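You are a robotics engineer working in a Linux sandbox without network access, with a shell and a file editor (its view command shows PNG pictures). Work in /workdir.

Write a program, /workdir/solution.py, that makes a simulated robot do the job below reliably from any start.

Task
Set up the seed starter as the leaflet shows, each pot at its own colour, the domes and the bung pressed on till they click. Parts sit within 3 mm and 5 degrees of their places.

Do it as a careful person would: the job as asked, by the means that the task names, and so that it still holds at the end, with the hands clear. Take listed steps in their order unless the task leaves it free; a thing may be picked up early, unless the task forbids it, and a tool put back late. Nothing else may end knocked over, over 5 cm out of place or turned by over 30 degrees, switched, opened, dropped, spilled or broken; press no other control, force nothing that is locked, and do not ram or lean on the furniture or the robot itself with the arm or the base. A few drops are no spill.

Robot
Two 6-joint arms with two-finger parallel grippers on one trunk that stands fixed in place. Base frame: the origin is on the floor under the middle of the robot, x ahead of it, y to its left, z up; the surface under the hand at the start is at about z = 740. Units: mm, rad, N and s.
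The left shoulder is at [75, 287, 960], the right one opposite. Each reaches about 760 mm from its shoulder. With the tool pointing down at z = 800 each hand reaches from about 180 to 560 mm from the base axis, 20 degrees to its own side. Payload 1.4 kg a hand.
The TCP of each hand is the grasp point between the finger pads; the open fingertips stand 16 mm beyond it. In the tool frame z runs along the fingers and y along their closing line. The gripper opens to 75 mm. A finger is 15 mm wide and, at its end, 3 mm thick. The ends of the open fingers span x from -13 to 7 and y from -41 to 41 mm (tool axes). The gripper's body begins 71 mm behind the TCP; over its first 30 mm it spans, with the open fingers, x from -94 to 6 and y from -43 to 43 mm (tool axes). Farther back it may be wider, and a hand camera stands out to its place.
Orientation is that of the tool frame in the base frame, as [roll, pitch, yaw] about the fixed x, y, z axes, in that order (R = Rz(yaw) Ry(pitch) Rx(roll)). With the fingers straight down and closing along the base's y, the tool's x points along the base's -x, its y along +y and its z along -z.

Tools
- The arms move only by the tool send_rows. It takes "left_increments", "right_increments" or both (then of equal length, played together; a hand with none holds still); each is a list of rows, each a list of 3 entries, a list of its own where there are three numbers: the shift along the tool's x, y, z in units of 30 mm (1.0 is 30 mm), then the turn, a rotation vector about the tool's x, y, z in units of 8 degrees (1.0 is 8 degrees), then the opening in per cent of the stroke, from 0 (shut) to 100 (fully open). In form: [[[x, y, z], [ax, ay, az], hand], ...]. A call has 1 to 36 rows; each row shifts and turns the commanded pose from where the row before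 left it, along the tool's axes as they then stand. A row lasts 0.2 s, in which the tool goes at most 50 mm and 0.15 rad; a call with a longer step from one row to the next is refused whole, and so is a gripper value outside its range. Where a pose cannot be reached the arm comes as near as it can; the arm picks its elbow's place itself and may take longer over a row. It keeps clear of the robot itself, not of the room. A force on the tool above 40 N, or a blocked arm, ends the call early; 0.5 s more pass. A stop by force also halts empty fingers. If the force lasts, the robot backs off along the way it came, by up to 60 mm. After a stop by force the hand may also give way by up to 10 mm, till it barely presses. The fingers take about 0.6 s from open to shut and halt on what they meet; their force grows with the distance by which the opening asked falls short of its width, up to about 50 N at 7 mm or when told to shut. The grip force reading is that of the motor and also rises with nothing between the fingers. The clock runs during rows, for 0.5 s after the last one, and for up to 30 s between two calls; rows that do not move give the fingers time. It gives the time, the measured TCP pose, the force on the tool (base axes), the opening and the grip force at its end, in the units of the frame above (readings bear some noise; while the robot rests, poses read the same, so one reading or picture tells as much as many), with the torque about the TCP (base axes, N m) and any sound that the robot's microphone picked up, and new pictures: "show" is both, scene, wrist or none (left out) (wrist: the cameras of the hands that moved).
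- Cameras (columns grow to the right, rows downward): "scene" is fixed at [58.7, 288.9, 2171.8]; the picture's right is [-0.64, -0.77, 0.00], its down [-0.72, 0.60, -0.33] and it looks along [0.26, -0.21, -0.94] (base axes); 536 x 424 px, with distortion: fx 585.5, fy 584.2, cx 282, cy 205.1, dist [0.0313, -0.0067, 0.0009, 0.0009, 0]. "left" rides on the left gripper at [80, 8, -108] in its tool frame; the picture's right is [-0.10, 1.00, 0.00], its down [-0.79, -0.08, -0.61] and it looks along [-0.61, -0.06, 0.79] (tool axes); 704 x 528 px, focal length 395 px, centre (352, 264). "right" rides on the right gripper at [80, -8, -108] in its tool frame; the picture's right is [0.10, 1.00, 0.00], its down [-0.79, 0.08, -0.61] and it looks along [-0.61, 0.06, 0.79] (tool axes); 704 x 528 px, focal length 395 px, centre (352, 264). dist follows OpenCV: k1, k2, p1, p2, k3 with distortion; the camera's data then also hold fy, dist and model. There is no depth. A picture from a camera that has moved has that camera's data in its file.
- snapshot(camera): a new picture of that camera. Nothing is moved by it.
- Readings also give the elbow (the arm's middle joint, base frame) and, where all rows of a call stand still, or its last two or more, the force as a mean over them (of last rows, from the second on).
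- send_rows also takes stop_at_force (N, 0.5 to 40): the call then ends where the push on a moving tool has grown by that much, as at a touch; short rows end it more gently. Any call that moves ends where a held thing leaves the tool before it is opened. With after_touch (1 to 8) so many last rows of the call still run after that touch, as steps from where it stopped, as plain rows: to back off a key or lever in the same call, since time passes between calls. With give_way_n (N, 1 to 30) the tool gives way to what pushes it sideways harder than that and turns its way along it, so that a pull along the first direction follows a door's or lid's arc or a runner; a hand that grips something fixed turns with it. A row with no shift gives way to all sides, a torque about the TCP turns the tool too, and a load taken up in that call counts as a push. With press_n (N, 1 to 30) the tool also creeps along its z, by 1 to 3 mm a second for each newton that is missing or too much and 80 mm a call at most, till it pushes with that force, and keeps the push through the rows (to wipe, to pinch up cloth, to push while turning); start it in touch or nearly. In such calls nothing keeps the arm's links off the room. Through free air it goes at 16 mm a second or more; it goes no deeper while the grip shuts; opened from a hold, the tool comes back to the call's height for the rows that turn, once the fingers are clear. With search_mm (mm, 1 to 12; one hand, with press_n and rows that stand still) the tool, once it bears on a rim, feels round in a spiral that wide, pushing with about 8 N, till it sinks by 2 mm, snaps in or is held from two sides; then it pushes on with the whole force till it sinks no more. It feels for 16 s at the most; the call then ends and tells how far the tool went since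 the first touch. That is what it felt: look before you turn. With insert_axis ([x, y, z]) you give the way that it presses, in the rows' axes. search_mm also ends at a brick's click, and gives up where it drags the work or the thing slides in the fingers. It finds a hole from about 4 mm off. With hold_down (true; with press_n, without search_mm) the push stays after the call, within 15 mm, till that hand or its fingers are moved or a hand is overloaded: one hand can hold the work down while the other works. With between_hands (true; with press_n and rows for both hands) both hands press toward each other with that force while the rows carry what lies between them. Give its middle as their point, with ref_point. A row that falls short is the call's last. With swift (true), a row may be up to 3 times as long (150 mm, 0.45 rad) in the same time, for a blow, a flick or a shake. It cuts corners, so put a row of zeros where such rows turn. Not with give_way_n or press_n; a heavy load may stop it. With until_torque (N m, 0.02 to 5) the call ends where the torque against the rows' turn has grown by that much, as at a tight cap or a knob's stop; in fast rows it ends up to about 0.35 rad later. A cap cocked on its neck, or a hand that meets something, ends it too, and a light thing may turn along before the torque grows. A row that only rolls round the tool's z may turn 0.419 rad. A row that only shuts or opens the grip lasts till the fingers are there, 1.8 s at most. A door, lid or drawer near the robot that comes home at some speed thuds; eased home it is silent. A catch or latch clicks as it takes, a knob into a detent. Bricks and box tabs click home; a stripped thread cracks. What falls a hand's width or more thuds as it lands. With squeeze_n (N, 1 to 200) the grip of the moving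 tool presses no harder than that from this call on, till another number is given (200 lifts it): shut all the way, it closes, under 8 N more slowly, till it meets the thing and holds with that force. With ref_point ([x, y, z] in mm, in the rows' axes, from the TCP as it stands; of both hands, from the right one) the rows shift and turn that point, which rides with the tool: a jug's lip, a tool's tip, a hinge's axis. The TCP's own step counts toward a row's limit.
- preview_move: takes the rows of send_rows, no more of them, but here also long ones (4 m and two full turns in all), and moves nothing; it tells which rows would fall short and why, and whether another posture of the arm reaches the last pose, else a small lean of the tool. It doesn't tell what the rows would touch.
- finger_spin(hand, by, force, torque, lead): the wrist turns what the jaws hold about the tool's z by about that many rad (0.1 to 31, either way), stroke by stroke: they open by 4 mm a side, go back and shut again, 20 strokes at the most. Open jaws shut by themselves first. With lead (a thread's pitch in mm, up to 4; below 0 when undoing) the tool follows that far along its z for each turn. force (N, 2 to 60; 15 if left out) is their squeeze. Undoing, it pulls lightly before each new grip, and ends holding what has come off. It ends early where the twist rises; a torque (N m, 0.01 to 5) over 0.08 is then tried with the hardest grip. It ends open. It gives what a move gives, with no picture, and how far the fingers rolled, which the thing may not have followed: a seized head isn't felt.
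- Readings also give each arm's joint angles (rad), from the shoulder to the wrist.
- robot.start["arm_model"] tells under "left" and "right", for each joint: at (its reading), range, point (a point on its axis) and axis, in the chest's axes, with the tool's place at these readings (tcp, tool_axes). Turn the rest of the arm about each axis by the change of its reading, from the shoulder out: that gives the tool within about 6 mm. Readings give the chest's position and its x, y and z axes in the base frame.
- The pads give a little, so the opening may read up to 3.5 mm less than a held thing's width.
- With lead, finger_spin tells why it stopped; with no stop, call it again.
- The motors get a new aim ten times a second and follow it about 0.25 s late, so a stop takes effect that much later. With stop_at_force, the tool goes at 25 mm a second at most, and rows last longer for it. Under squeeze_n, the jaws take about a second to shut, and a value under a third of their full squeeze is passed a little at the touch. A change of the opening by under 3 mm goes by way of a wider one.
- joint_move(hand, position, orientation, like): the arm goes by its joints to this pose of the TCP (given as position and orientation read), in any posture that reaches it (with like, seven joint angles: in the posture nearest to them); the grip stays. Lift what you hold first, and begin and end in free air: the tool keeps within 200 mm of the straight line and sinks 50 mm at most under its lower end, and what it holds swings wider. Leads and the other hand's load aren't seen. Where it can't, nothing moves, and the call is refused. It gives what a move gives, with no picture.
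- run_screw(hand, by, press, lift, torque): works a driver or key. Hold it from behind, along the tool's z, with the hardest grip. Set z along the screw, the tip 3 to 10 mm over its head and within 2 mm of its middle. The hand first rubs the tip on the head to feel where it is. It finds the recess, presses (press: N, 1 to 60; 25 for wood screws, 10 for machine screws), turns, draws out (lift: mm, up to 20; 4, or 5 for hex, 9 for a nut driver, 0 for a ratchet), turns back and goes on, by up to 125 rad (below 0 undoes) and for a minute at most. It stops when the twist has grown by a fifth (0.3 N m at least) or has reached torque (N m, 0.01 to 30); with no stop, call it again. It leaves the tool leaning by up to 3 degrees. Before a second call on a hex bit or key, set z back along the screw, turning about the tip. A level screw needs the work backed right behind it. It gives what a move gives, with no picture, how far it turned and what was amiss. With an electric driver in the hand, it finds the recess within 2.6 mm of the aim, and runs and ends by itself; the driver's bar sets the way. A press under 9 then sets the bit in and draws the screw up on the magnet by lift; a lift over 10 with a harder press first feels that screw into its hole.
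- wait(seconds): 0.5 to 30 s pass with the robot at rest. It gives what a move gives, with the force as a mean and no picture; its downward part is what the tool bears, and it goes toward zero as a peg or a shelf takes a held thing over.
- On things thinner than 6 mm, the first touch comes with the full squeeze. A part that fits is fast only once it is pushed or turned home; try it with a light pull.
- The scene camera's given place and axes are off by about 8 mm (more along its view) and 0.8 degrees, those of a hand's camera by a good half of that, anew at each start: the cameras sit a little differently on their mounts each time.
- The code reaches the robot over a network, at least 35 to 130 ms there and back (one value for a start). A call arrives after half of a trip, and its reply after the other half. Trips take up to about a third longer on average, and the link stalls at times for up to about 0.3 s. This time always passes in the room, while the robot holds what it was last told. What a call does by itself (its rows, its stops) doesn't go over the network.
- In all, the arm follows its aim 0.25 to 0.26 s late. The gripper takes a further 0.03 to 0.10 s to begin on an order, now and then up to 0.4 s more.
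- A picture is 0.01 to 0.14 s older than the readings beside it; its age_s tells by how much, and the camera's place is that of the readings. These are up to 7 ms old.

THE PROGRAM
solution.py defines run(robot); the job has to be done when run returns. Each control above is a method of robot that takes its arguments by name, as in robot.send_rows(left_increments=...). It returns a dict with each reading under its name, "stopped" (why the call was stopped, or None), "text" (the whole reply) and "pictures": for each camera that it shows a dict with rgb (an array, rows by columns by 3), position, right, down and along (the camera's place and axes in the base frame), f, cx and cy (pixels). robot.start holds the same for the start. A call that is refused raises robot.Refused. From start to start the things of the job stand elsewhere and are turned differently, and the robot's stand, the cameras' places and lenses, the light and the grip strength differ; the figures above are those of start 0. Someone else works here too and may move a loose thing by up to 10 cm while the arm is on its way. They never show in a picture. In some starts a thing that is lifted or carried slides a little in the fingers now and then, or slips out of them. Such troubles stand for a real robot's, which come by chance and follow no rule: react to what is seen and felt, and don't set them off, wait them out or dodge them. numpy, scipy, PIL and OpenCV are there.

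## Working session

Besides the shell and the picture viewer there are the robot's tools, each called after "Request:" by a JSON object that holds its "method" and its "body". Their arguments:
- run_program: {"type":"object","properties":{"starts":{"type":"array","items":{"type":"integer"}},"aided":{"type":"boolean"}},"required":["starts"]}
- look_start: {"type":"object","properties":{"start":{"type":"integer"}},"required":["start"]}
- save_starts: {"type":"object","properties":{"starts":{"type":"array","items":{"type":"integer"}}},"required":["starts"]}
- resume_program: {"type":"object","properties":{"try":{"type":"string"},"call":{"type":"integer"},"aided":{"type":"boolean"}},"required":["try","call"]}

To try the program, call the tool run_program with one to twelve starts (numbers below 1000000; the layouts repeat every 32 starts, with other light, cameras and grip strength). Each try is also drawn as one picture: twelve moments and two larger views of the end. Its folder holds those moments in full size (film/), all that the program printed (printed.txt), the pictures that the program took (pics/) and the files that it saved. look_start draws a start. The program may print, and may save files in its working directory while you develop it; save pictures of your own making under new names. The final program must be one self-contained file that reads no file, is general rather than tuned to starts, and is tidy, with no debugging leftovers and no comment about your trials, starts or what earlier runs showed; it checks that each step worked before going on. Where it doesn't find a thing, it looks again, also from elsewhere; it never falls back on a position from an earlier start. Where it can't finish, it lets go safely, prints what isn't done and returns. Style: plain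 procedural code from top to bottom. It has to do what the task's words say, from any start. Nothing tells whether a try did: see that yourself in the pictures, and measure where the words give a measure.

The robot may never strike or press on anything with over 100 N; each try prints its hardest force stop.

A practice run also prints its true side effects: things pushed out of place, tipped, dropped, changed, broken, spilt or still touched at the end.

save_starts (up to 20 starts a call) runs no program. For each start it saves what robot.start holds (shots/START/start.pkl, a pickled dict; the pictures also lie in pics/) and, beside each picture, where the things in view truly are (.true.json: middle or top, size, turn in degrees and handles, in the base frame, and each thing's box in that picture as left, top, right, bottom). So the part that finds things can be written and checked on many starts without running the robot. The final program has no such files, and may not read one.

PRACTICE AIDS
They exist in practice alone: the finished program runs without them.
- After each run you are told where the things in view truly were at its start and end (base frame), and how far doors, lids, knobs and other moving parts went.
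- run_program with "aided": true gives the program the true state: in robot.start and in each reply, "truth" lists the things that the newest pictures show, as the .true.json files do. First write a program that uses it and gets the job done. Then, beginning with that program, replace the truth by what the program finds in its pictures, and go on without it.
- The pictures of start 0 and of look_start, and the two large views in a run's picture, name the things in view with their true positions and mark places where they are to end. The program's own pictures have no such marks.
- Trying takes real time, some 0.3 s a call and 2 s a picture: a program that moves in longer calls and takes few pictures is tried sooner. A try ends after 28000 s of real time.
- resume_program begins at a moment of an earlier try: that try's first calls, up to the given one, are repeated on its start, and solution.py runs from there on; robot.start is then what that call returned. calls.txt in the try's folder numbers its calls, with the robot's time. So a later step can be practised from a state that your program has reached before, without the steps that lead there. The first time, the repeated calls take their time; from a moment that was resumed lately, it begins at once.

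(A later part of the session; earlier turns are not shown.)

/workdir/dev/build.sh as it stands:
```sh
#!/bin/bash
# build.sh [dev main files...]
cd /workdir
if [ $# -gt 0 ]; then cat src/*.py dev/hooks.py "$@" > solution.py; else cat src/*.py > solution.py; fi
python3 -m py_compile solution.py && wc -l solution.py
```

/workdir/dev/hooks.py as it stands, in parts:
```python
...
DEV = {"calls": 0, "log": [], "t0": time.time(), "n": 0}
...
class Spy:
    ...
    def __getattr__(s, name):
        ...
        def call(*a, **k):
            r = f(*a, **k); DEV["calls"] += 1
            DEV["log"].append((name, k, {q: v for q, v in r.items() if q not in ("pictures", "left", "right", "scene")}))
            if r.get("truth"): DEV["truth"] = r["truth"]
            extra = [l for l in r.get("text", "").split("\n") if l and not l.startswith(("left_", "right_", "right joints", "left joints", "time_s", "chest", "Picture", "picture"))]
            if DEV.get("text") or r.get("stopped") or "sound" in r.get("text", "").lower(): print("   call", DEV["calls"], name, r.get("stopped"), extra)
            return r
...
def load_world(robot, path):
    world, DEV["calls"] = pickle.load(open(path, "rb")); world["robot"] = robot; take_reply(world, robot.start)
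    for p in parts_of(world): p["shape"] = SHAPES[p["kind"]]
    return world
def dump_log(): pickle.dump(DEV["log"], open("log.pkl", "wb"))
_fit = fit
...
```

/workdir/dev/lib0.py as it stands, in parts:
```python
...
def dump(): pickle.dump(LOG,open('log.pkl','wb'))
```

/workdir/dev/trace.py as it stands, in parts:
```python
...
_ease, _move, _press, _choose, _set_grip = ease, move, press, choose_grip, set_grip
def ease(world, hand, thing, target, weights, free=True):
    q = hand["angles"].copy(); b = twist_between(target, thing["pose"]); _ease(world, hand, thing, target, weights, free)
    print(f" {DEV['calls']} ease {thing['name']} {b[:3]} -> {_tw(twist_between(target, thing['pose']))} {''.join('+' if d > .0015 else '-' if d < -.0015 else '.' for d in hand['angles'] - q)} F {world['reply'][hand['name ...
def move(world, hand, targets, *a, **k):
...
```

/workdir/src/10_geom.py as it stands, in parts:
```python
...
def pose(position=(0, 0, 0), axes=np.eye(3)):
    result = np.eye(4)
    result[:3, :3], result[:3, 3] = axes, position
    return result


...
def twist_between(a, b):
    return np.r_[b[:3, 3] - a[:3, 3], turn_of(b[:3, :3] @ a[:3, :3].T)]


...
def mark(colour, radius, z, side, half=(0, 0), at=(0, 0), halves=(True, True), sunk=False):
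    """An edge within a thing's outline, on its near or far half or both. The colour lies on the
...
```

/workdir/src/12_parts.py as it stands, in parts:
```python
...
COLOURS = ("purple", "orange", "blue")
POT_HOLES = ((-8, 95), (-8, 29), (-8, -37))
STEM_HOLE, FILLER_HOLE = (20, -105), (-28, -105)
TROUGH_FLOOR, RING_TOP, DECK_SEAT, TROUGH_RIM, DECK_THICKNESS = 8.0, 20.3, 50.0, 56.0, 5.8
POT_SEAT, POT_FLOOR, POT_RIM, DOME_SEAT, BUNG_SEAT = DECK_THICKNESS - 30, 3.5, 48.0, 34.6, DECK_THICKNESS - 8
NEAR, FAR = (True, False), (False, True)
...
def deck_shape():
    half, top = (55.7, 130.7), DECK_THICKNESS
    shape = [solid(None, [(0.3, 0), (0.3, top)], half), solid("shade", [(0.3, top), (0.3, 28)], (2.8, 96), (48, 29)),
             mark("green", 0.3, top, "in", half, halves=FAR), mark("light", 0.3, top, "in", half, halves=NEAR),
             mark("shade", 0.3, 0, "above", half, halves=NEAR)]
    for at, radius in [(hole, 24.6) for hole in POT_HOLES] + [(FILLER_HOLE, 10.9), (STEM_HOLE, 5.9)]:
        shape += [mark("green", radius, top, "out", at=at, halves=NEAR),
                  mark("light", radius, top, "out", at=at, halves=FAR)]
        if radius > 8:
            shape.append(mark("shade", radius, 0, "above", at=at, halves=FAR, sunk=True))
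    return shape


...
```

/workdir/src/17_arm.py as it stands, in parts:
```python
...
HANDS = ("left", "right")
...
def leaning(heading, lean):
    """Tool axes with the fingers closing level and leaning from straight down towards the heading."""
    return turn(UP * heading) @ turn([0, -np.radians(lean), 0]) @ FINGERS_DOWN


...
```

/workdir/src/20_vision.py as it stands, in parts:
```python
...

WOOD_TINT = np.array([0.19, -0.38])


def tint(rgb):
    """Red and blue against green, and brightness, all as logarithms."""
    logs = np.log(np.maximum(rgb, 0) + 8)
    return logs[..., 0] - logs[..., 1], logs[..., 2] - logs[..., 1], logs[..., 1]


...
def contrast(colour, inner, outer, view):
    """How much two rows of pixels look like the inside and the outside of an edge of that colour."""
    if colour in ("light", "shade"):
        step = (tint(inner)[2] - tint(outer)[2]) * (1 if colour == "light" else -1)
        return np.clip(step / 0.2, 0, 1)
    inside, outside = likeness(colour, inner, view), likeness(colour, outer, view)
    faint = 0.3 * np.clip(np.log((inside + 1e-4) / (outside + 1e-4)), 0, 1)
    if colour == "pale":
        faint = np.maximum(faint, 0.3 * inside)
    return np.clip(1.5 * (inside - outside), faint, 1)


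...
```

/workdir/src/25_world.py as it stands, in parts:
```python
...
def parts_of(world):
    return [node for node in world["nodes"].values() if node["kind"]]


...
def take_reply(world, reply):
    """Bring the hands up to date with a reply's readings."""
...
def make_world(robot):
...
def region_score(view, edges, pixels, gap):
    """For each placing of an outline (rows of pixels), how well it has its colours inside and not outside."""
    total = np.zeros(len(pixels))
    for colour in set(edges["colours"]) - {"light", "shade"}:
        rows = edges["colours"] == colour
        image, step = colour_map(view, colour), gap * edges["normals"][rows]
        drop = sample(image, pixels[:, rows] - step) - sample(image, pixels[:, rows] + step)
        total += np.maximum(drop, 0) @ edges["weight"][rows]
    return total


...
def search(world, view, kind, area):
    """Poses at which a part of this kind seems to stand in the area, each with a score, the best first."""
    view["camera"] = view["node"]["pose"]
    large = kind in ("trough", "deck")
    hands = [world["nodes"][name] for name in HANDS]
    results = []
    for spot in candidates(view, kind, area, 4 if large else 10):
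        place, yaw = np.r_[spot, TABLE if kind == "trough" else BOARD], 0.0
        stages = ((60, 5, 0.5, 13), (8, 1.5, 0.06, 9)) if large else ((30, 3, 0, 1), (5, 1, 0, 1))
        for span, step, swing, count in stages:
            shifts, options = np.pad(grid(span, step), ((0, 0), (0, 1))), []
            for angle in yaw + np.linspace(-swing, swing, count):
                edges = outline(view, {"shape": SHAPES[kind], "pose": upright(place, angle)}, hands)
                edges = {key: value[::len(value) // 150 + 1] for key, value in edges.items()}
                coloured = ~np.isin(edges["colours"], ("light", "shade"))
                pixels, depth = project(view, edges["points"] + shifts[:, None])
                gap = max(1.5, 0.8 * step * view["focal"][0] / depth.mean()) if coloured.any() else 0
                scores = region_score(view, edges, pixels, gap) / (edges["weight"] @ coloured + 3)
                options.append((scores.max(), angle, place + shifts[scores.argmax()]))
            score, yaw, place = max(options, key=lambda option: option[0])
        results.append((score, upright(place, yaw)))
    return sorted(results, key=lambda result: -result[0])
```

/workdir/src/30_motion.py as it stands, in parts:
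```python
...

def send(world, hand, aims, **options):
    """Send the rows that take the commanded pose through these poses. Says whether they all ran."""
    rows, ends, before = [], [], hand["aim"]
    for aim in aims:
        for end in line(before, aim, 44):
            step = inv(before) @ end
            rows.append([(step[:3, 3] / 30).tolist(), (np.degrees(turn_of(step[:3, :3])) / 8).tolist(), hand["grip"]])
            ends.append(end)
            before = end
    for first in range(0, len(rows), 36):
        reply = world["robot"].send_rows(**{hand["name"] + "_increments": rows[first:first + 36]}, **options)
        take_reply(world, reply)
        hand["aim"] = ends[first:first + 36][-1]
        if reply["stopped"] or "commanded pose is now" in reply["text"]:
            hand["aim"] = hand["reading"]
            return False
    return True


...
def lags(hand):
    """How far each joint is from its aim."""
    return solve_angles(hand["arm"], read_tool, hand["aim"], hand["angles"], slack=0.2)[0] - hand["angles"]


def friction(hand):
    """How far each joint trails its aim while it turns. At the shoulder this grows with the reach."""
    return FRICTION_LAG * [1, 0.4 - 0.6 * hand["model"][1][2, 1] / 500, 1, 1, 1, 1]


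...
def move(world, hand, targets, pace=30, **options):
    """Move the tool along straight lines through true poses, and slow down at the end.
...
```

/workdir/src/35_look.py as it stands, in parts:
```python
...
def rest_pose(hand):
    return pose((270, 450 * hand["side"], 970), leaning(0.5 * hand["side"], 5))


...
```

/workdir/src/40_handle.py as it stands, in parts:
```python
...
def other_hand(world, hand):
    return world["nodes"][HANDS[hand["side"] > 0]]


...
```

View /workdir/dev/m.png

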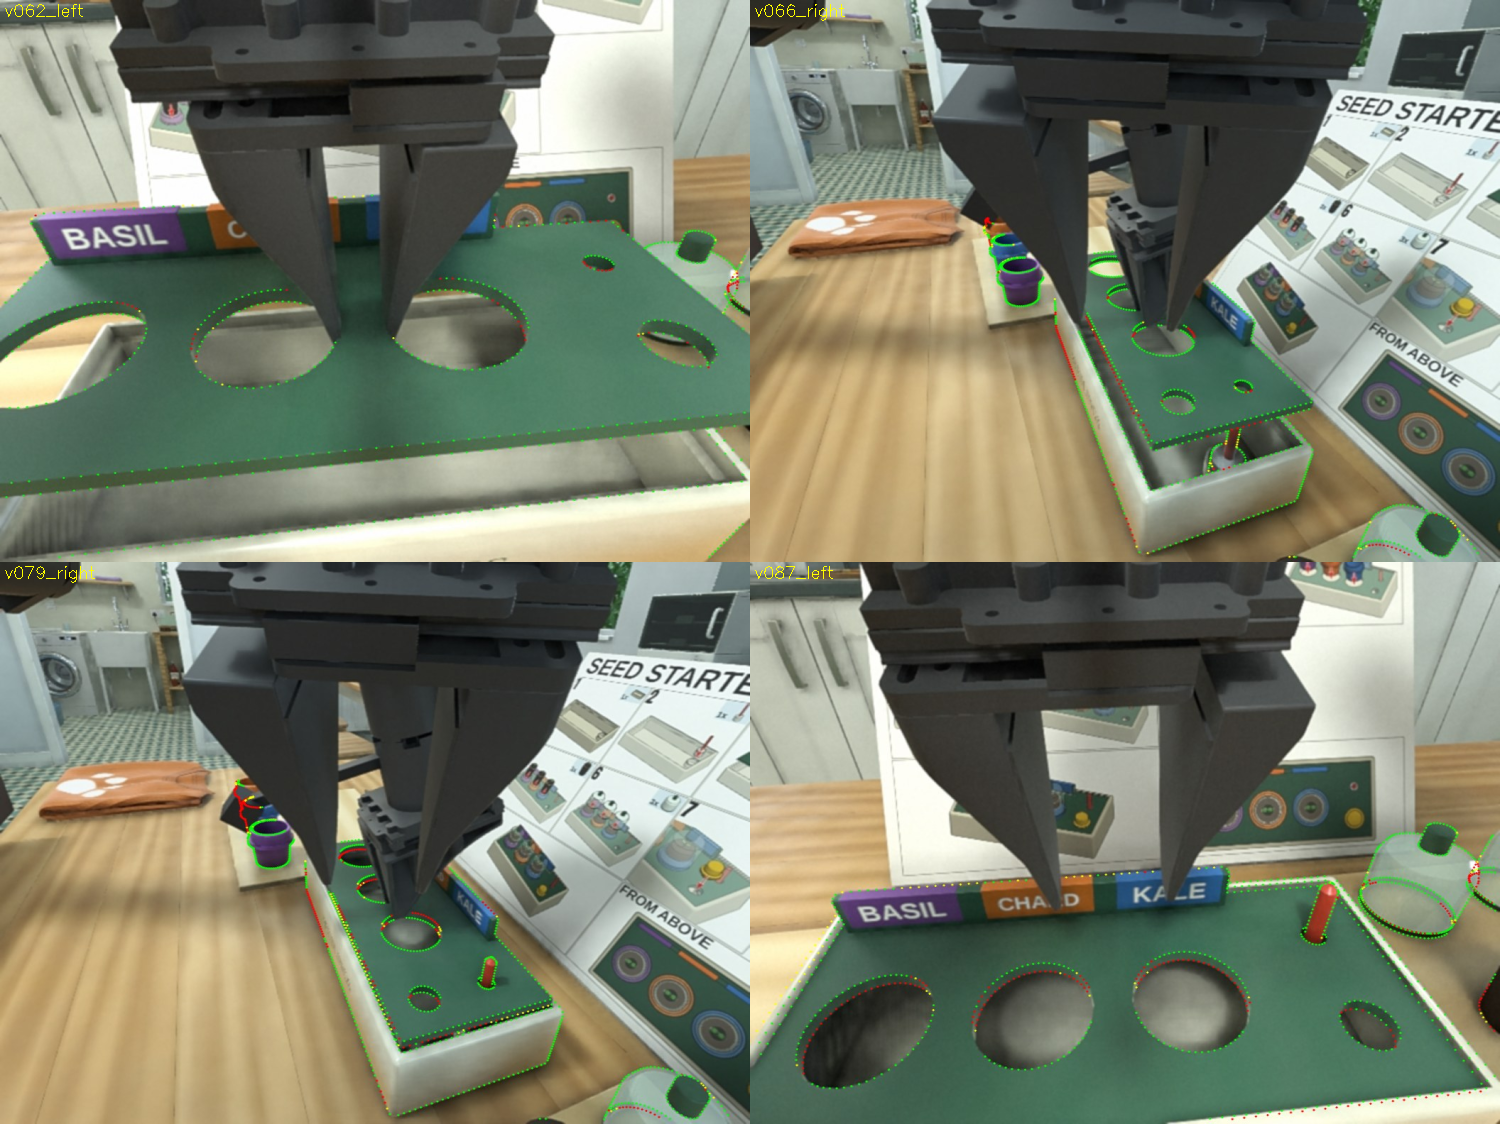

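```bash
cd /workdir; python3 - <<'E'
def sub(path, old, new):
    s=open(path).read(); assert s.count(old)==1, (path, old, s.count(old)); open(path,'w').write(s.replace(old,new))
sub('src/12_parts.py','= 8.0, 20.3, 50.0','= 8.0, 20.3, 48.0')
sub('src/12_parts.py','mark("shade", radius, 0, "above", at=at','mark("any", radius, 0, "above", at=at')
sub('src/12_parts.py','mark("light", radius, top, "out", at=at, halves=FAR)','mark("any", radius, top, "out", at=at, halves=FAR)')
sub('src/20_vision.py','''    if colour in ("light", "shade"):
        step = (tint(inner)[2] - tint(outer)[2]) * (1 if colour == "light" else -1)
        return np.clip(step / 0.2, 0, 1)''','''    if colour in COLOURLESS:
        step = tint(inner)[2] - tint(outer)[2]
        return np.clip({"light": step, "shade": -step, "any": abs(step)}[colour] / 0.2, 0, 1)''')
sub('src/20_vision.py','WOOD_TINT = np.array([0.19, -0.38])','WOOD_TINT = np.array([0.19, -0.38])\nCOLOURLESS = ("light", "shade", "any")')
sub('src/25_world.py','- {"light", "shade"}','- set(COLOURLESS)')
sub('src/25_world.py','("light", "shade"))','COLOURLESS)')
sub('dev/trace.py','''def ease(world, hand, thing, target, weights, free=True):
    q = hand["angles"].copy(); b = twist_between(target, thing["pose"]); _ease(world, hand, thing, target, weights, free)
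''','''_send_angles = send_angles
def send_angles(world, hand, path, **k):
    DEV["path"] = path; return _send_angles(world, hand, path, **k)
def ease(world, hand, thing, target, weights, free=True):
    q = hand["angles"].copy(); b = twist_between(target, thing["pose"]); DEV["path"] = None; sag = hand["sag"].copy(); w = friction(hand); l0 = lags(hand); _ease(world, hand, thing, target, weights, free)
    if DEV["path"] is not None and free: DEV.setdefault("eases", []).append(dict(hand=hand["name"], thing=thing["name"], q0=q, q1=hand["angles"].copy(), path=np.array(DEV["path"]), sag=sag, w=w, l0=l0, J=hand["model"][1]))
''')
sub('dev/hooks.py','open("log.pkl", "wb"))','open("log.pkl", "wb")); pickle.dump(DEV.get("eases"), open("eases.pkl", "wb"))')
E
cat > dev/e10.py <<'E'
def run(robot):
    robot = Spy(robot); world = load_world(robot, "/workdir/runs/015_start5/w_done_deck.pkl"); N = world["nodes"]
    ok = True
    for colour, hole in zip(COLOURS, POT_HOLES): ok = ok and step(world, colour, "deck", (*hole, POT_SEAT))
    blocks = sorted([p for p in parts_of(world) if p["kind"] == "block"], key=lambda p: -p["pose"][1, 3])
    for b, colour in zip(blocks, COLOURS): ok = ok and step(world, b["name"], colour, (0, 0, POT_FLOOR))
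    dump_log()
E
dev/build.sh dev/trace.py dev/e10.py
```

```text
1256 solution.py
```

Request:
{"method": "resume_program", "body": {"try": "015_start5", "call": 87, "aided": true}}

```text
start 5: the program ran to its end; ended at 398 s after 112 calls; force stops 0; side effects: none; picture: runs/016_start5/film.png
truly, at the start (base frame, mm): seed starter trough middle [552.0, 67.0, 768.0], turned -92.0 degrees; water level float middle [450.0, -185.0, 787.0], turned -90.0 degrees; seed starter deck middle [592.0, 369.0, 762.0], turned -90.0 degrees; purple starter pot middle [468.0, 279.0, 772.0], turned -90.0 degrees; compost block middle [535.0, -145.0, 782.0], turned -90.0 degrees; orange starter pot middle [468.0, 459.0, 772.0], turned -90.0 degrees; compost block middle [535.0, -230.0, 782.0], turned -40.0 degrees; blue starter pot middle [468.0, 369.0, 772.0], turned -90.0 degrees; compost block middle [535.0, -315.0, 782.0], turned 10.0 degrees; seedling dome middle [623.0, -145.0, 780.0], turned -90.0 degrees; seedling dome middle [623.0, -230.0, 780.0], turned -90.0 degrees; seedling dome middle [623.0, -315.0, 780.0], turned -90.0 degrees; filler bung middle [450.0, -275.0, 761.0], turned -90.0 degrees; seed dome board middle [535.0, -230.0, 747.0], turned -90.0 degrees
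truly, at the end (base frame, mm): seed starter trough middle [552.0, 67.0, 768.0], turned -92.0 degrees; water level float middle [568.0, -39.0, 787.0], turned -72.0 degrees; seed starter deck middle [551.0, 67.0, 802.0], turned -92.0 degrees; purple starter pot middle [546.0, 162.0, 788.0], turned -128.0 degrees; compost block middle [535.0, -145.0, 782.0], turned -90.0 degrees; orange starter pot middle [544.0, 97.0, 788.0], turned -146.0 degrees; compost block middle [569.0, -267.0, 767.0], turned -158.0 degrees; blue starter pot middle [541.0, 31.0, 788.0], turned -139.0 degrees; compost block middle [543.0, -344.0, 782.0], turned -21.0 degrees; seedling dome middle [623.0, -145.0, 780.0], turned -90.0 degrees; seedling dome middle [623.0, -230.0, 780.0], turned -90.0 degrees; seedling dome middle [623.0, -315.0, 780.0], turned -90.0 degrees; filler bung middle [450.0, -275.0, 761.0], turned -90.0 degrees; seed dome board middle [535.0, -230.0, 747.0], turned -90.0 degrees; seed pot board middle [540.0, 369.0, 744.0], turned -90.0 degrees; seed starter leaflet middle [791.0, 3.0, 873.0], turned -92.0 degrees
ove left [538.  33. 876.] err [ 1.  -0.2  4.2] [-0.3 -0.6 -0.1] elb 0.88
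  fit v179_left 1.3s trough:0.97/118/1.6 deck:0.59/148/1.4 orange:0.97/63/1.4 blue:0.97/125/0.5 float:1.00/32/1.9
released [-1.2  0.3  0.7] rot [ -0.2  -0.1 -37. ]
  vs truth: blue [-0.3  1.3  0.5] tilt 0.3/0; trough [ 0.1  1.2 -0.1] tilt 0.1/0 yaw -0.1
== checkpoint done_blue call 179 time 329.1 real 254
===== block 1
 180 move left [450. 246. 974.] err [0.  0.9 5.3] [ 0.2 -0.5  0.2] elb 1.48
 grip block 1 (49, np.float64(0.3177303071489277)) 0.4s
 181 move right [ 527. -146.  876.] err [  3.5 -77.3   5.5] [-0.2  0.5  0. ] elb 2.01
  fit v182_right 1.1s trough:0.79/67/3.7 deck:0.66/57/3.6 blue:0.93/24/3.7 float:0.92/35/3.1
 183 move right [ 527. -146.  832.] err [  8.3 -76.4   8. ] [-0.   0.2 -0.1] elb 2.06
  fit v184_right 1.0s trough:0.85/64/1.1 deck:0.73/47/1.1 blue:0.90/16/1.1 float:0.94/35/1.0
 185 ease right [  8.1 -76.2  18.6] -> [  5.4 -77.8   4.6] [ 0.1 -1.2  9.2] -++--- F [0.1, -1.0, 2.0]
 186 ease right [  5.4 -77.8   4.6] -> [  3.  -78.1  -6.1] [ 0.3 -0.4  0.7] +++-++ F [1.7, -0.7, 0.5]
 187 ease right [  3.  -78.1  -6.1] -> [  4.4 -75.7   2.9] [ 0.8 -0.2  4.3] ---+-- F [3.4, -0.8, -2.8]
 188 ease right [  4.4 -75.7   2.9] -> [  6.  -75.8  -0.4] [ 0.9 -1.5  2.4] +++-++ F [0.5, 0.1, 2.2]
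 189 ease right [  6.  -75.8  11.6] -> [  6.4 -74.1   3.2] [ 1.2 -2.8  3.1] .++--- F [2.2, -1.8, 0.5]
 190 ease right [  6.4 -74.1   3.2] -> [  1.1 -76.2   3.2] [ 2.  -3.3  8.1] --+.-- F [3.1, 0.6, -0.9]
 191 ease right [  1.1 -76.2   3.2] -> [ -1.  -77.1   4.8] [ 3.  -3.9 11.7] -.++-- F [1.5, -0.7, -0.9]
 192 ease right [ -1.  -77.1   4.8] -> [ -0.7 -73.7   6.1] [  1.2  -5.1 -11.3] +-+-++ F [1.6, -0.7, -3.3]
  fit v193_right 0.9s trough:1.00/25/1.5 deck:0.80/6/1.4 block 2:0.01/84/0.9 block 3:0.18/49/0.9 dome 2:0.44/142/1.2 dome 3:0.45/57/1.1 float:1.00/35/1.2
 194 ease right [ -0.4 -73.    6.5] -> [  2.4 -72.6  -1.7] [-0.2  0.6 -2.5] -+-+-- F [-2.6, 0.0, -0.7]
 195 ease right [  2.4 -72.6  -1.7] -> [  0.2 -73.    2.5] [  0.3  -2.8 -14.6] +-+-++ F [0.9, -2.1, 0.0]
 196 ease right [  0.2 -73.    2.5] -> [  1.8 -70.6  -2.7] [ 0.   1.1 -7.2] -+-+-- F [-2.7, -1.1, 0.8]
 197 ease right [  1.8 -70.6  -2.7] -> [  2.6 -70.9  -4.5] [-0.4  1.3  1. ] -+-+-- F [-0.6, -0.9, -1.0]
 199 set_grip 0 F [-1.5, 1.0, 0.4] open 0.0 gf 36.0 elb 2.05
picked False in hand [-534.6  144.  -747.9] rot [-0.  0. -0.]
  vs truth: block 1 [-0.6  0.9  0.1] tilt 0.0/0
== checkpoint held_block1 call 199 time 397.7 real 298
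```

```bash
cd /workdir; python3 - <<'E'
import pickle
L=pickle.load(open('/workdir/runs/016_start5/log.pkl','rb'))
i=181-88
for k in (i-1,i):
    print('\n'.join(l for l in L[k][2]['text'].split('\n') if not l.startswith(('left','chest')))); print(len(L[k][1].get('right_increments',[])))
E
sed -n '1,/checkpoint done_purple/p' runs/016_start5/printed.txt | cut -c1-190
```

```text
time_s: 333.6
right_position: [448.6, -129.1, 964.6]
right_orientation: [3.091, 0.468, -2.084]
right_force: [2.1, 0.1, 0.7]
right_wrist_torque: [-0.01, -0.01, -0.04]
right_opening: 30.0
right_grip_force: 0.0
right_joint angles: [0.344, 0.412, 0.0, 1.396, 1.002, 1.232, -0.667]
right_elbow: [177.9, -257.2, 1202.1]
0
time_s: 337.5
right_position: [531.5, -222.9, 886.8]
right_orientation: [3.065, 0.871, -2.88]
right_force: [0.7, 0.2, 1.8]
right_wrist_torque: [0.03, 0.03, 0.01]
right_opening: 69.8
right_grip_force: 0.1
right_joint angles: [0.103, 0.351, 0.0, 2.012, -0.079, 1.374, -0.103]
right_elbow: [170.0, -288.9, 1207.8]
right joints allow a turn about the tool's z of: [2.094, -1.92]
14
===== purple
 88 move right [452.  80. 956.] err [  1.5 -80.5   3.8] [ 0.4 -0.2  0.1] elb 1.04
 grip purple (16, np.float64(-0.047305600227338464)) 0.2s
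 89 move left [466. 281. 858.] err [ 2.8  0.2 -1.7] [ 0.1 -0.2  0.1] elb 1.73
  fit v090_left 1.3s trough:0.99/109/3.7 deck:0.89/181/3.6
 91 move left [465. 281. 824.] err [ 1.1  2.  -1.8] [ 0.1 -0.3  0.3] elb 1.81
  fit v092_left 0.6s trough:0.99/83/1.1 deck:0.89/121/1.0
 93 ease left [1.4 1.5 8.4] -> [ 0.5 -0.7 -2.3] [-0.2  0.6  1.9] ++.-++ F [-5.4, 0.1, 1.3]
 94 ease left [ 0.5 -0.7  9.7] -> [ 1.1 -0.5  0.4] [-0.1 -1.   1.2] ..+-.- F [1.4, 0.2, 0.7]
  fit v095_left 0.7s trough:0.95/65/1.6 deck:0.83/95/1.7
 97 set_grip 0 F [-1.4, 0.1, 0.0] open 49.1 gf 19.3 elb 1.86
 98 move left [466. 282. 833.] err [-0.7  0.1 -3.6] [0.1 0.  0. ] elb 1.82
  fit v099_left 1.5s trough:1.00/76/0.9 deck:0.91/163/0.9 purple:0.92/140/1.0
picked True in hand [-2. -0. 55.] rot [ -2. 163.   0.]
  vs truth: purple [0.9 1.4 0.6] tilt 0.1/0
== checkpoint held_purple call 99 time 188.8 real 119
 100 move left [546. 165. 895.] err [ 0.4  0.4 -1.2] [ 0.1 -0.5  0. ] elb 1.01
  fit v101_left 2.1s trough:1.00/184/3.4 deck:0.89/260/3.0 float:1.00/26/3.5 purple:0.92/140/0.3
 102 move left [546. 165. 866.] err [-1.  -0.1 -0.2] [ 0.3 -0.  -0.1] elb 1.09
 103 ease purple [-0.9  0.2 12.8] -> [-0.9  0.9 -0.7] [ 0.2 -0.2  0. ] -++-+. F [2.4, -0.6, 0.8]
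  fit v104_left 1.1s trough:0.99/210/0.5 deck:0.83/237/0.5 float:1.00/4/0.6 purple:0.86/140/0.1
 105 ease purple [-1.1  1.  10.1] -> [-2.   0.9 -4.2] [ 0.  -0.5  0.6] ..+-.+ F [6.0, -1.4, 0.2]
 106 ease purple [-1.9  1.  21.8] -> [-1.1  0.2  1.8] [0.1 0.1 0.8] .++-.+ F [-2.7, 1.9, 2.3]
inserted True [-1.1  0.1 -0.2] rot [  0.2   0.1 -38.4]
== checkpoint in_purple call 106 time 204.6 real 136
 107 press 4 z 817.4 F [-5.0, 1.2, 3.8] open 49.1 gf 19.2 elb 1.21
pressed [-1.  -1.   0.6] rot [  0.3  -0.  -38.6]
 110 set_grip 62 F [0.5, -0.8, 1.3] open 62.0 gf 0.0 elb 1.21
 111 ease left [  0.   0. -20.] -> [ 0.6 -0.3 -5. ] [-0.   0.1 -0. ] .--+.. F [-0.2, 0.9, -1.9]
 112 move left [546. 163. 868.] err [-0.5  0.9 -3.6] [0. 0. 0.] elb 1.10
  fit v113_left 0.9s trough:1.00/200/1.6 deck:0.86/226/1.5 purple:0.98/125/2.7 float:1.00/2/1.6
released [-0.9 -0.1  0.9] rot [ -0.1  -0.1 -38.6]
  vs truth: purple [0.3 1.3 0.4] tilt 0.2/0; trough [ 0.5  1.  -0. ] tilt 0.0/0 yaw -0.1
== checkpoint done_purple call 113 time 213.2 real 145
```

```bash
cd /workdir; python3 - <<'E'
import pickle
L=pickle.load(open('/workdir/runs/016_start5/log.pkl','rb'))
print(L[0][2]['text']); print(L[0][2]['stopped'], list(L[0][2].keys()))
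seen=set()
for n,k,r in L:
    for l in r['text'].split('\n'):
        if not l.startswith(('left_','right_','chest','time_s')) and l[:25] not in seen: seen.add(l[:25]); print('>>',l)
E
grep -n "move right" runs/016_start5/printed.txt | head -5
```

```text
time_s: 171.0
left_position: [546.3, 53.2, 873.2]
left_orientation: [-3.04, 0.344, -3.042]
left_force: [-4.0, 1.1, 0.1]
left_wrist_torque: [-0.06, -0.04, -0.03]
left_opening: 36.7
left_grip_force: 0.1
left_joint angles: [0.457, 1.04, 0.0, 0.689, 1.065, 1.663, 0.524]
left_elbow: [282.1, 191.0, 1092.9]
right_position: [449.5, 1.2, 962.4]
right_orientation: [3.094, 0.478, -2.084]
right_force: [-3.1, -3.4, -2.0]
right_wrist_torque: [0.05, -0.05, 0.06]
right_opening: 30.0
right_grip_force: 0.0
right_joint angles: [0.611, 0.654, 0.0, 1.044, 1.025, 1.328, -0.407]
right_elbow: [208.0, -196.1, 1169.0]
right hand out of reach, approached as far as the arm can: row 6 (row 6: the arm would meet the other arm; short by 21.0 mm and 0.0 rad)
right joints allow a turn about the tool's z of: [0.175, 0.0]
chest position: [-0.1, -0.1, 960.0]
chest axes: [[1.0, 0.0, 0.0], [0.0, 1.0, 0.0], [0.0, 0.0, 1.0]]
None ['stopped', 'text', 'time_s', 'left_position', 'left_orientation', 'left_force', 'left_wrist_torque', 'left_opening', 'left_grip_force', 'left_joint angles', 'left_elbow', 'right_position', 'right_orientation', 'right_force', 'right_wrist_torque', 'right_opening', 'right_grip_force', 'right_joint angles', 'right_elbow', 'right hand out of reach, approached as far as the arm can', "right joints allow a turn about the tool's z of", 'chest position', 'chest axes', 'truth']
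>> right hand out of reach, approached as far as the arm can: row 6 (row 6: the arm would meet the other arm; short by 21.0 mm and 0.0 rad)
>> right joints allow a turn about the tool's z of: [0.175, 0.0]
>> left joints allow a turn about the tool's z of: [2.269, -1.92]
2: 88 move right [452.  80. 956.] err [  1.5 -80.5   3.8] [ 0.4 -0.2  0.1] elb 1.04
80: 150 move right [446. -51. 956.] err [  4.1 -77.5   5. ] [-0.   1.1  0.4] elb 1.39
120: 181 move right [ 527. -146.  876.] err [  3.5 -77.3   5.5] [-0.2  0.5  0. ] elb 2.01
122: 183 move right [ 527. -146.  832.] err [  8.3 -76.4   8. ] [-0.   0.2 -0.1] elb 2.06
```

```bash
cd /workdir; cat > dev/a6.py <<'E'
import pickle, sys, numpy as np
np.set_printoptions(precision=1, suppress=True, linewidth=200)
E=[]
for f in sys.argv[2:]: E+=[e for e in pickle.load(open(f+'/eases.pkl','rb')) or [] if e['hand'] in sys.argv[1]]
print(len(E))
for j in range(6):
    rows=[]
    for e in E:
        d=e['path'][-1,j]-e['path'][0,j]
        rows.append((d*1e3,(e['q1'][j]-e['q0'][j])*1e3,e['w'][j]*1e3,e['sag'][j]*1e3,e['l0'][j]*1e3))
    r=np.array(rows); out=[]
    z=r[:,0]==0; out.append(f"still n{z.sum()} sd {r[z,1].std() if z.any() else 0:.1f}")
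    for lo,hi in ((-999,-30),(-30,-10),(-10,-4),(-4,0),(0,4),(4,10),(10,30),(30,999)):
        m=(r[:,0]>lo)&(r[:,0]<hi)&~z
        if m.any(): err=(r[m,1]-r[m,0])*np.sign(r[m,0]); out.append(f"[{lo},{hi}] n{m.sum()} {err.mean():.1f}±{err.std():.1f}")
    print(j,' | '.join(out))
E
python3 dev/a6.py left runs/016_start5; grep "ease" runs/016_start5/printed.txt | head -48 | tail -36 | cut -c1-120
```

```text
23
0 still n23 sd 1.2
1 still n19 sd 2.7 | [-30,-10] n1 -9.1±0.0 | [10,30] n1 6.8±0.0 | [30,999] n2 -0.3±4.3
2 still n2 sd 2.1 | [-999,-30] n3 -9.5±4.1 | [-30,-10] n5 -10.6±0.9 | [-10,-4] n4 -6.7±1.0 | [4,10] n3 -3.7±7.1 | [10,30] n2 -7.5±4.7 | [30,999] n4 -2.0±7.6
3 still n3 sd 2.2 | [-999,-30] n6 -4.9±9.4 | [-30,-10] n4 -10.2±4.2 | [-10,-4] n1 6.8±0.0 | [4,10] n3 -4.5±3.0 | [10,30] n3 -9.5±3.8 | [30,999] n3 -11.8±2.0
4 still n23 sd 1.3
5 still n8 sd 0.2 | [-30,-10] n2 -3.8±0.9 | [-10,-4] n4 -2.2±1.8 | [0,4] n1 -0.5±0.0 | [4,10] n6 -2.5±1.2 | [10,30] n1 0.9±0.0 | [30,999] n1 -1.1±0.0
 124 ease left [-2.  -0.6 -2.5] -> [-2.4 -0.7 -2.5] [-0.7  1.3  0.8] ...+.. F [-2.7, -1.0, -0.4]
 125 ease left [-2.4 -0.7 -2.5] -> [-3.1 -0.8 -2.3] [-0.8  1.5  0.8] ...+.. F [-1.2, 0.1, -1.0]
 126 ease left [-3.1 -0.8 -2.3] -> [-2.4 -1.3 -2.1] [-0.8  1.4  1.1] ..-..+ F [-0.5, -1.2, -1.2]
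 134 ease orange [-5.   3.6  9.9] -> [-6.   2.  -3.5] [0.1 1.4 1.6] .++-.+ F [6.2, -2.9, 1.3]
 135 ease orange [-6.   2.  -3.5] -> [-1.3  0.9  2.6] [-0.1  0.3  1.1] .---+- F [-6.2, 0.6, -2.0]
 137 ease orange [-2.  -0.1 13.2] -> [-4.   0.2  6.2] [0.1 0.1 0.2] +-+-.- F [6.7, -1.6, 5.3]
 138 ease orange [-4.   0.2  6.2] -> [-4.  -0.3  6.4] [-0.1 -0.4 -1.2] +-+--- F [5.3, -1.9, 4.8]
 139 ease orange [-4.  -0.3  6.4] -> [-3.   0.6  2.6] [ 0.2 -0.4 -2.9] .+.--- F [-8.8, 3.3, -1.1]
 140 ease orange [-2.9  0.6 28.6] -> [0.6 0.8 3.5] [-0.1 -1.9 -3.4] .-+-+- F [1.5, -0.7, 1.9]
 141 ease orange [0.6 0.8 3.5] -> [-0.1 -1.3  3.1] [-0.4 -1.8 -2.6] +..-.+ F [-0.1, -0.3, 2.5]
 142 ease orange [-0.1 -1.3  3.1] -> [ 0.  -0.4  3.5] [-0.4 -1.9  4.3] .-+-++ F [3.5, -1.3, 1.5]
 147 ease left [  0.   0. -20.] -> [-0.5  0.3 -0.8] [ 0.3  0.7 -0. ] .--+.. F [-2.4, 0.4, -1.5]
released [-1.  -0.   0.7] rot [ -0.2  -0.4 -33.5]
 155 ease left [-0.6 -0.4 22.9] -> [0.8 0.1 1.8] [ 0.1 -0.1 -0.1] .++--- F [0.0, 0.4, 1.6]
 156 ease left [0.8 0.1 1.8] -> [ 1.  -0.3  2.3] [ 0.2 -0.2 -0.1] +-.... F [2.3, 0.0, 0.6]
 157 ease left [ 1.  -0.3  2.3] -> [0.9 0.1 1.9] [ 0.3 -0.1 -0.5] ....-- F [0.7, 0.5, 0.4]
 158 ease left [0.9 0.1 1.9] -> [ 0.7 -0.1  1.7] [ 0.3 -0.1 -0.5] ...... F [0.8, 0.2, 0.9]
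 167 ease blue [-3.   2.4  9.6] -> [-2.   0.7  2.1] [0.2 0.7 0.6] .++-++ F [3.0, -0.8, 0.3]
 168 ease blue [-2.   0.7  2.1] -> [-2.7  0.9 -1.9] [0.5 0.6 0.1] +.+-+- F [5.4, -3.3, 1.4]
 169 ease blue [-2.7  0.9 -1.9] -> [-0.6 -0.7 -0.7] [ 0.3  0.2 -0.1] ..--.- F [-4.4, 3.7, -2.2]
 171 ease blue [-0.5 -0.4  9.8] -> [-1.5 -0.7 -0.8] [ 0.5  0.2 -0.7] +++-.- F [6.9, -3.8, 0.7]
 172 ease blue [-1.4 -0.6 25.2] -> [-0.5 -0.8  2.8] [ 0.4 -0.7 -1.5] +.+-+- F [5.2, -3.3, 3.9]
 177 ease left [  0.   0. -20.] -> [1.3 0.1 0.3] [0.1 0.3 0.1] ---+.. F [-1.3, 0.9, -0.3]
released [-1.2  0.3  0.7] rot [ -0.2  -0.1 -37. ]
 185 ease right [  8.1 -76.2  18.6] -> [  5.4 -77.8   4.6] [ 0.1 -1.2  9.2] -++--- F [0.1, -1.0, 2.0]
 186 ease right [  5.4 -77.8   4.6] -> [  3.  -78.1  -6.1] [ 0.3 -0.4  0.7] +++-++ F [1.7, -0.7, 0.5]
 187 ease right [  3.  -78.1  -6.1] -> [  4.4 -75.7   2.9] [ 0.8 -0.2  4.3] ---+-- F [3.4, -0.8, -2.8]
 188 ease right [  4.4 -75.7   2.9] -> [  6.  -75.8  -0.4] [ 0.9 -1.5  2.4] +++-++ F [0.5, 0.1, 2.2]
 189 ease right [  6.  -75.8  11.6] -> [  6.4 -74.1   3.2] [ 1.2 -2.8  3.1] .++--- F [2.2, -1.8, 0.5]
 190 ease right [  6.4 -74.1   3.2] -> [  1.1 -76.2   3.2] [ 2.  -3.3  8.1] --+.-- F [3.1, 0.6, -0.9]
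 191 ease right [  1.1 -76.2   3.2] -> [ -1.  -77.1   4.8] [ 3.  -3.9 11.7] -.++-- F [1.5, -0.7, -0.9]
 192 ease right [ -1.  -77.1   4.8] -> [ -0.7 -73.7   6.1] [  1.2  -5.1 -11.3] +-+-++ F [1.6, -0.7, -3.3]
 194 ease right [ -0.4 -73.    6.5] -> [  2.4 -72.6  -1.7] [-0.2  0.6 -2.5] -+-+-- F [-2.6, 0.0, -0.7]
 195 ease right [  2.4 -72.6  -1.7] -> [  0.2 -73.    2.5] [  0.3  -2.8 -14.6] +-+-++ F [0.9, -2.1, 0.0]
 196 ease right [  0.2 -73.    2.5] -> [  1.8 -70.6  -2.7] [ 0.   1.1 -7.2] -+-+-- F [-2.7, -1.1, 0.8]
 197 ease right [  1.8 -70.6  -2.7] -> [  2.6 -70.9  -4.5] [-0.4  1.3  1. ] -+-+-- F [-0.6, -0.9, -1.0]
```

```bash
cd /workdir; python3 - <<'E'
def sub(path, old, new):
    s=open(path).read(); assert s.count(old)==1, (path, old, s.count(old)); open(path,'w').write(s.replace(old,new))
sub('src/30_motion.py','''def send(world, hand, aims, **options):''','''def reset_aim(world, hand):
    """After a call that was cut short, make the commanded pose a known one: the pose that is read."""
    name, reply, robot = hand["name"], world["reply"], world["robot"]
    hand["aim"] = hand["reading"]
    try:
        take_reply(world, robot.joint_move(hand=name, position=reply[name + "_position"], like=reply[name + "_joint angles"],
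                                           orientation=reply[name + "_orientation"]))
    except robot.Refused:
        pass


def send(world, hand, aims, **options):''')
sub('src/30_motion.py','''        if reply["stopped"] or "commanded pose is now" in reply["text"]:
            hand["aim"] = hand["reading"]
''','''        if reply["stopped"] or "commanded pose" in reply["text"] or "out of reach" in reply["text"]:
            reset_aim(world, hand)
''')
sub('dev/hooks.py','''or "sound" in r.get("text", "").lower():''','''or any(w in r.get("text", "").lower() for w in ("sound", "reach", "heard", "commanded")):''')
E
cat > dev/e11.py <<'E'
def run(robot):
    robot = Spy(robot); world = make_world(robot); rng = np.random.default_rng(1); rec = []; N = world["nodes"]
    for name in HANDS:
        hand = N[name]; arm = hand["arm"]
        move(world, other_hand(world, hand), [rest_pose(other_hand(world, hand))])
        for rad, ln in ((400, 20), (510, 20), (640, 50)):
            hd = -hand["side"] * .3
            T = pose(arm["points"][0] * [1, 1, 0] + [rad * np.cos(hd), rad * np.sin(hd), 900], leaning(hd, ln))
            move(world, hand, [T]); qc = hand["angles"].copy(); print(qc.round(2).tolist())
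            if rad == 510:
                DEV["text"] = True; print("before", lags(hand) * 1e3, hand["reading"][:3, 3]); reset_aim(world, hand); print("after", lags(hand) * 1e3, hand["reading"][:3, 3]); DEV["text"] = False
            for k in range(30):
                q = hand["angles"].copy(); l0 = lags(hand)
                way = np.where(abs(q - qc) > .025, np.sign(qc - q), rng.choice([-1, 1], 6)) * (rng.random(6) < .55)
                d = rng.choice([.004, .008, .015, .03], 6) * [.6, .7, 1, 1, 1, 1]; w = friction(hand) * [1, 1, 1.5, 1.5, 1, 1]; n = rng.choice([1, 3, 6])
                send_angles(world, hand, [q + way * (w + d * i / n) for i in range(n + 1)])
                rec.append(dict(name=name, rad=rad, n=n, way=way, d=d, w=w, q0=q, q1=hand["angles"].copy(), l0=l0, l1=lags(hand), J=hand["model"][1]))
    pickle.dump(rec, open("rec.pkl", "wb"))
E
dev/build.sh dev/e11.py
```

```text
1233 solution.py
```

Request:
{"method": "run_program", "body": {"starts": [5,8]}}

```text
start 5: the program ran to its end; ended at 302 s after 190 calls; force stops 0; side effects: none; picture: runs/017_start5/film.png
truly, at the start (base frame, mm): seed starter trough middle [552.0, 67.0, 768.0], turned -92.0 degrees; water level float middle [450.0, -185.0, 787.0], turned -90.0 degrees; seed starter deck middle [592.0, 369.0, 762.0], turned -90.0 degrees; purple starter pot middle [468.0, 279.0, 772.0], turned -90.0 degrees; compost block middle [535.0, -145.0, 782.0], turned -90.0 degrees; orange starter pot middle [468.0, 459.0, 772.0], turned -90.0 degrees; compost block middle [535.0, -230.0, 782.0], turned -40.0 degrees; blue starter pot middle [468.0, 369.0, 772.0], turned -90.0 degrees; compost block middle [535.0, -315.0, 782.0], turned 10.0 degrees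; seedling dome middle [623.0, -145.0, 780.0], turned -90.0 degrees; seedling dome middle [623.0, -230.0, 780.0], turned -90.0 degrees; seedling dome middle [623.0, -315.0, 780.0], turned -90.0 degrees; filler bung middle [450.0, -275.0, 761.0], turned -90.0 degrees; seed dome board middle [535.0, -230.0, 747.0], turned -90.0 degrees
truly, at the end (base frame, mm): seed starter trough middle [552.0, 67.0, 768.0], turned -92.0 degrees; water level float middle [450.0, -185.0, 787.0], turned -90.0 degrees; seed starter deck middle [592.0, 369.0, 762.0], turned -90.0 degrees; purple starter pot middle [468.0, 279.0, 772.0], turned -90.0 degrees; compost block middle [535.0, -145.0, 782.0], turned -90.0 degrees; orange starter pot middle [468.0, 459.0, 772.0], turned -90.0 degrees; compost block middle [535.0, -230.0, 782.0], turned -40.0 degrees; blue starter pot middle [468.0, 369.0, 772.0], turned -90.0 degrees; compost block middle [535.0, -315.0, 782.0], turned 10.0 degrees; seedling dome middle [623.0, -145.0, 780.0], turned -90.0 degrees; seedling dome middle [623.0, -230.0, 780.0], turned -90.0 degrees; seedling dome middle [623.0, -315.0, 780.0], turned -90.0 degrees; filler bung middle [450.0, -275.0, 761.0], turned -90.0 degrees; seed dome board middle [535.0, -230.0, 747.0], turned -90.0 degrees; seed starter leaflet middle [791.0, 3.0, 873.0], turned -92.0 degrees; orange t-shirt middle [271.0, 611.0, 751.0], its own corners (two of the hem, then the upper outer ends) [[390.0, 635.0, 753.0], [388.0, 570.0, 749.0], [302.0, 541.0, 749.0], [303.0, 684.0, 751.0]], the middle of its top edge [396.0, 614.0, 748.0], 27% lying open
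[0.3, 0.36, 1.7, 0.73, 1.57, 0.0]
[0.3, 0.83, 0.95, 0.99, 1.56, 0.0]
before [-2.2 14.8 -8.4 12.4 16.   4.9] [550.  148.5 908.2]
   call 34 joint_move None []
after [-1.7 -2.4  7.6 -4.1  1.4  0.2] [550.2 147.3 909.1]
[0.3, 0.92, 0.96, 0.35, 1.57, 0.01]
[0.3, 0.36, 1.7, 0.72, 1.58, 0.0]
[0.3, 0.82, 0.96, 0.98, 1.57, 0.0]
before [  9.7  23.6 -26.6  23.1  10.5 -10.3] [ 549.1 -150.7  907.6]
   call 129 joint_move None []
after [3.  0.5 0.3 2.2 4.  0.9] [ 550.1 -151.3  908.1]
[0.3, 0.92, 1.0, 0.34, 1.57, 0.0]

start 8: the program ran to its end; ended at 295 s after 190 calls; force stops 0; side effects: none; picture: runs/017_start8/film.png
truly, at the start (base frame, mm): seed starter trough middle [524.0, 67.0, 768.0], turned -93.0 degrees; water level float middle [450.0, -185.0, 787.0], turned -90.0 degrees; seed starter deck middle [587.0, 365.0, 762.0], turned -90.0 degrees; purple starter pot middle [463.0, 275.0, 772.0], turned -90.0 degrees; compost block middle [535.0, -145.0, 782.0], turned -90.0 degrees; orange starter pot middle [463.0, 455.0, 772.0], turned -90.0 degrees; compost block middle [535.0, -230.0, 782.0], turned -40.0 degrees; blue starter pot middle [463.0, 365.0, 772.0], turned -90.0 degrees; compost block middle [535.0, -315.0, 782.0], turned 10.0 degrees; seedling dome middle [623.0, -145.0, 780.0], turned -90.0 degrees; seedling dome middle [623.0, -230.0, 780.0], turned -90.0 degrees; seedling dome middle [623.0, -315.0, 780.0], turned -90.0 degrees; filler bung middle [450.0, -275.0, 761.0], turned -90.0 degrees; orange t-shirt middle [271.0, 611.0, 751.0], its own corners (two of the hem, then the upper outer ends) [[390.0, 635.0, 753.0], [388.0, 570.0, 749.0], [302.0, 541.0, 749.0], [303.0, 684.0, 751.0]], the middle of its top edge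 [396.0, 614.0, 748.0], 27% lying open; seed dome board middle [535.0, -230.0, 747.0], turned -90.0 degrees; seed pot board middle [535.0, 365.0, 744.0], turned -90.0 degrees
truly, at the end (base frame, mm): seed starter trough middle [524.0, 67.0, 768.0], turned -93.0 degrees; water level float middle [450.0, -185.0, 787.0], turned -90.0 degrees; seed starter deck middle [587.0, 365.0, 762.0], turned -90.0 degrees; purple starter pot middle [463.0, 275.0, 772.0], turned -90.0 degrees; compost block middle [535.0, -145.0, 782.0], turned -90.0 degrees; orange starter pot middle [463.0, 455.0, 772.0], turned -90.0 degrees; compost block middle [535.0, -230.0, 782.0], turned -40.0 degrees; blue starter pot middle [463.0, 365.0, 772.0], turned -90.0 degrees; seedling dome middle [623.0, -145.0, 780.0], turned -90.0 degrees; seedling dome middle [623.0, -230.0, 780.0], turned -90.0 degrees; filler bung middle [450.0, -275.0, 761.0], turned -90.0 degrees; seed dome board middle [535.0, -230.0, 747.0], turned -90.0 degrees; orange t-shirt middle [271.0, 611.0, 751.0], its own corners (two of the hem, then the upper outer ends) [[390.0, 635.0, 753.0], [388.0, 570.0, 749.0], [302.0, 541.0, 749.0], [303.0, 684.0, 751.0]], the middle of its top edge [396.0, 614.0, 748.0], 27% lying open; seed starter leaflet middle [797.0, 118.0, 873.0], turned -92.0 degrees; seed pot board middle [535.0, 365.0, 744.0], turned -90.0 degrees
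[0.3, 0.35, 1.71, 0.72, 1.57, 0.0]
[0.3, 0.82, 0.97, 0.99, 1.57, -0.01]
before [ -1.   23.2 -32.   21.8   6.8  -0.1] [548.2 152.  905.8]
   call 34 joint_move None []
after [-1.6  1.1 -1.1  2.4  0.7 -2.1] [548.1 151.1 906.1]
[0.3, 0.92, 0.98, 0.34, 1.57, 0.0]
[0.3, 0.36, 1.7, 0.72, 1.57, -0.0]
[0.3, 0.82, 0.97, 0.98, 1.57, 0.0]
before [  5.2  25.9 -33.9  24.4   6.9  -8.8] [ 547.7 -149.6  906.5]
   call 129 joint_move None []
after [ 1.9  1.9 -1.7  1.1  1.7 -1.2] [ 547.9 -150.   907. ]
[0.3, 0.92, 0.99, 0.35, 1.58, 0.0]
```

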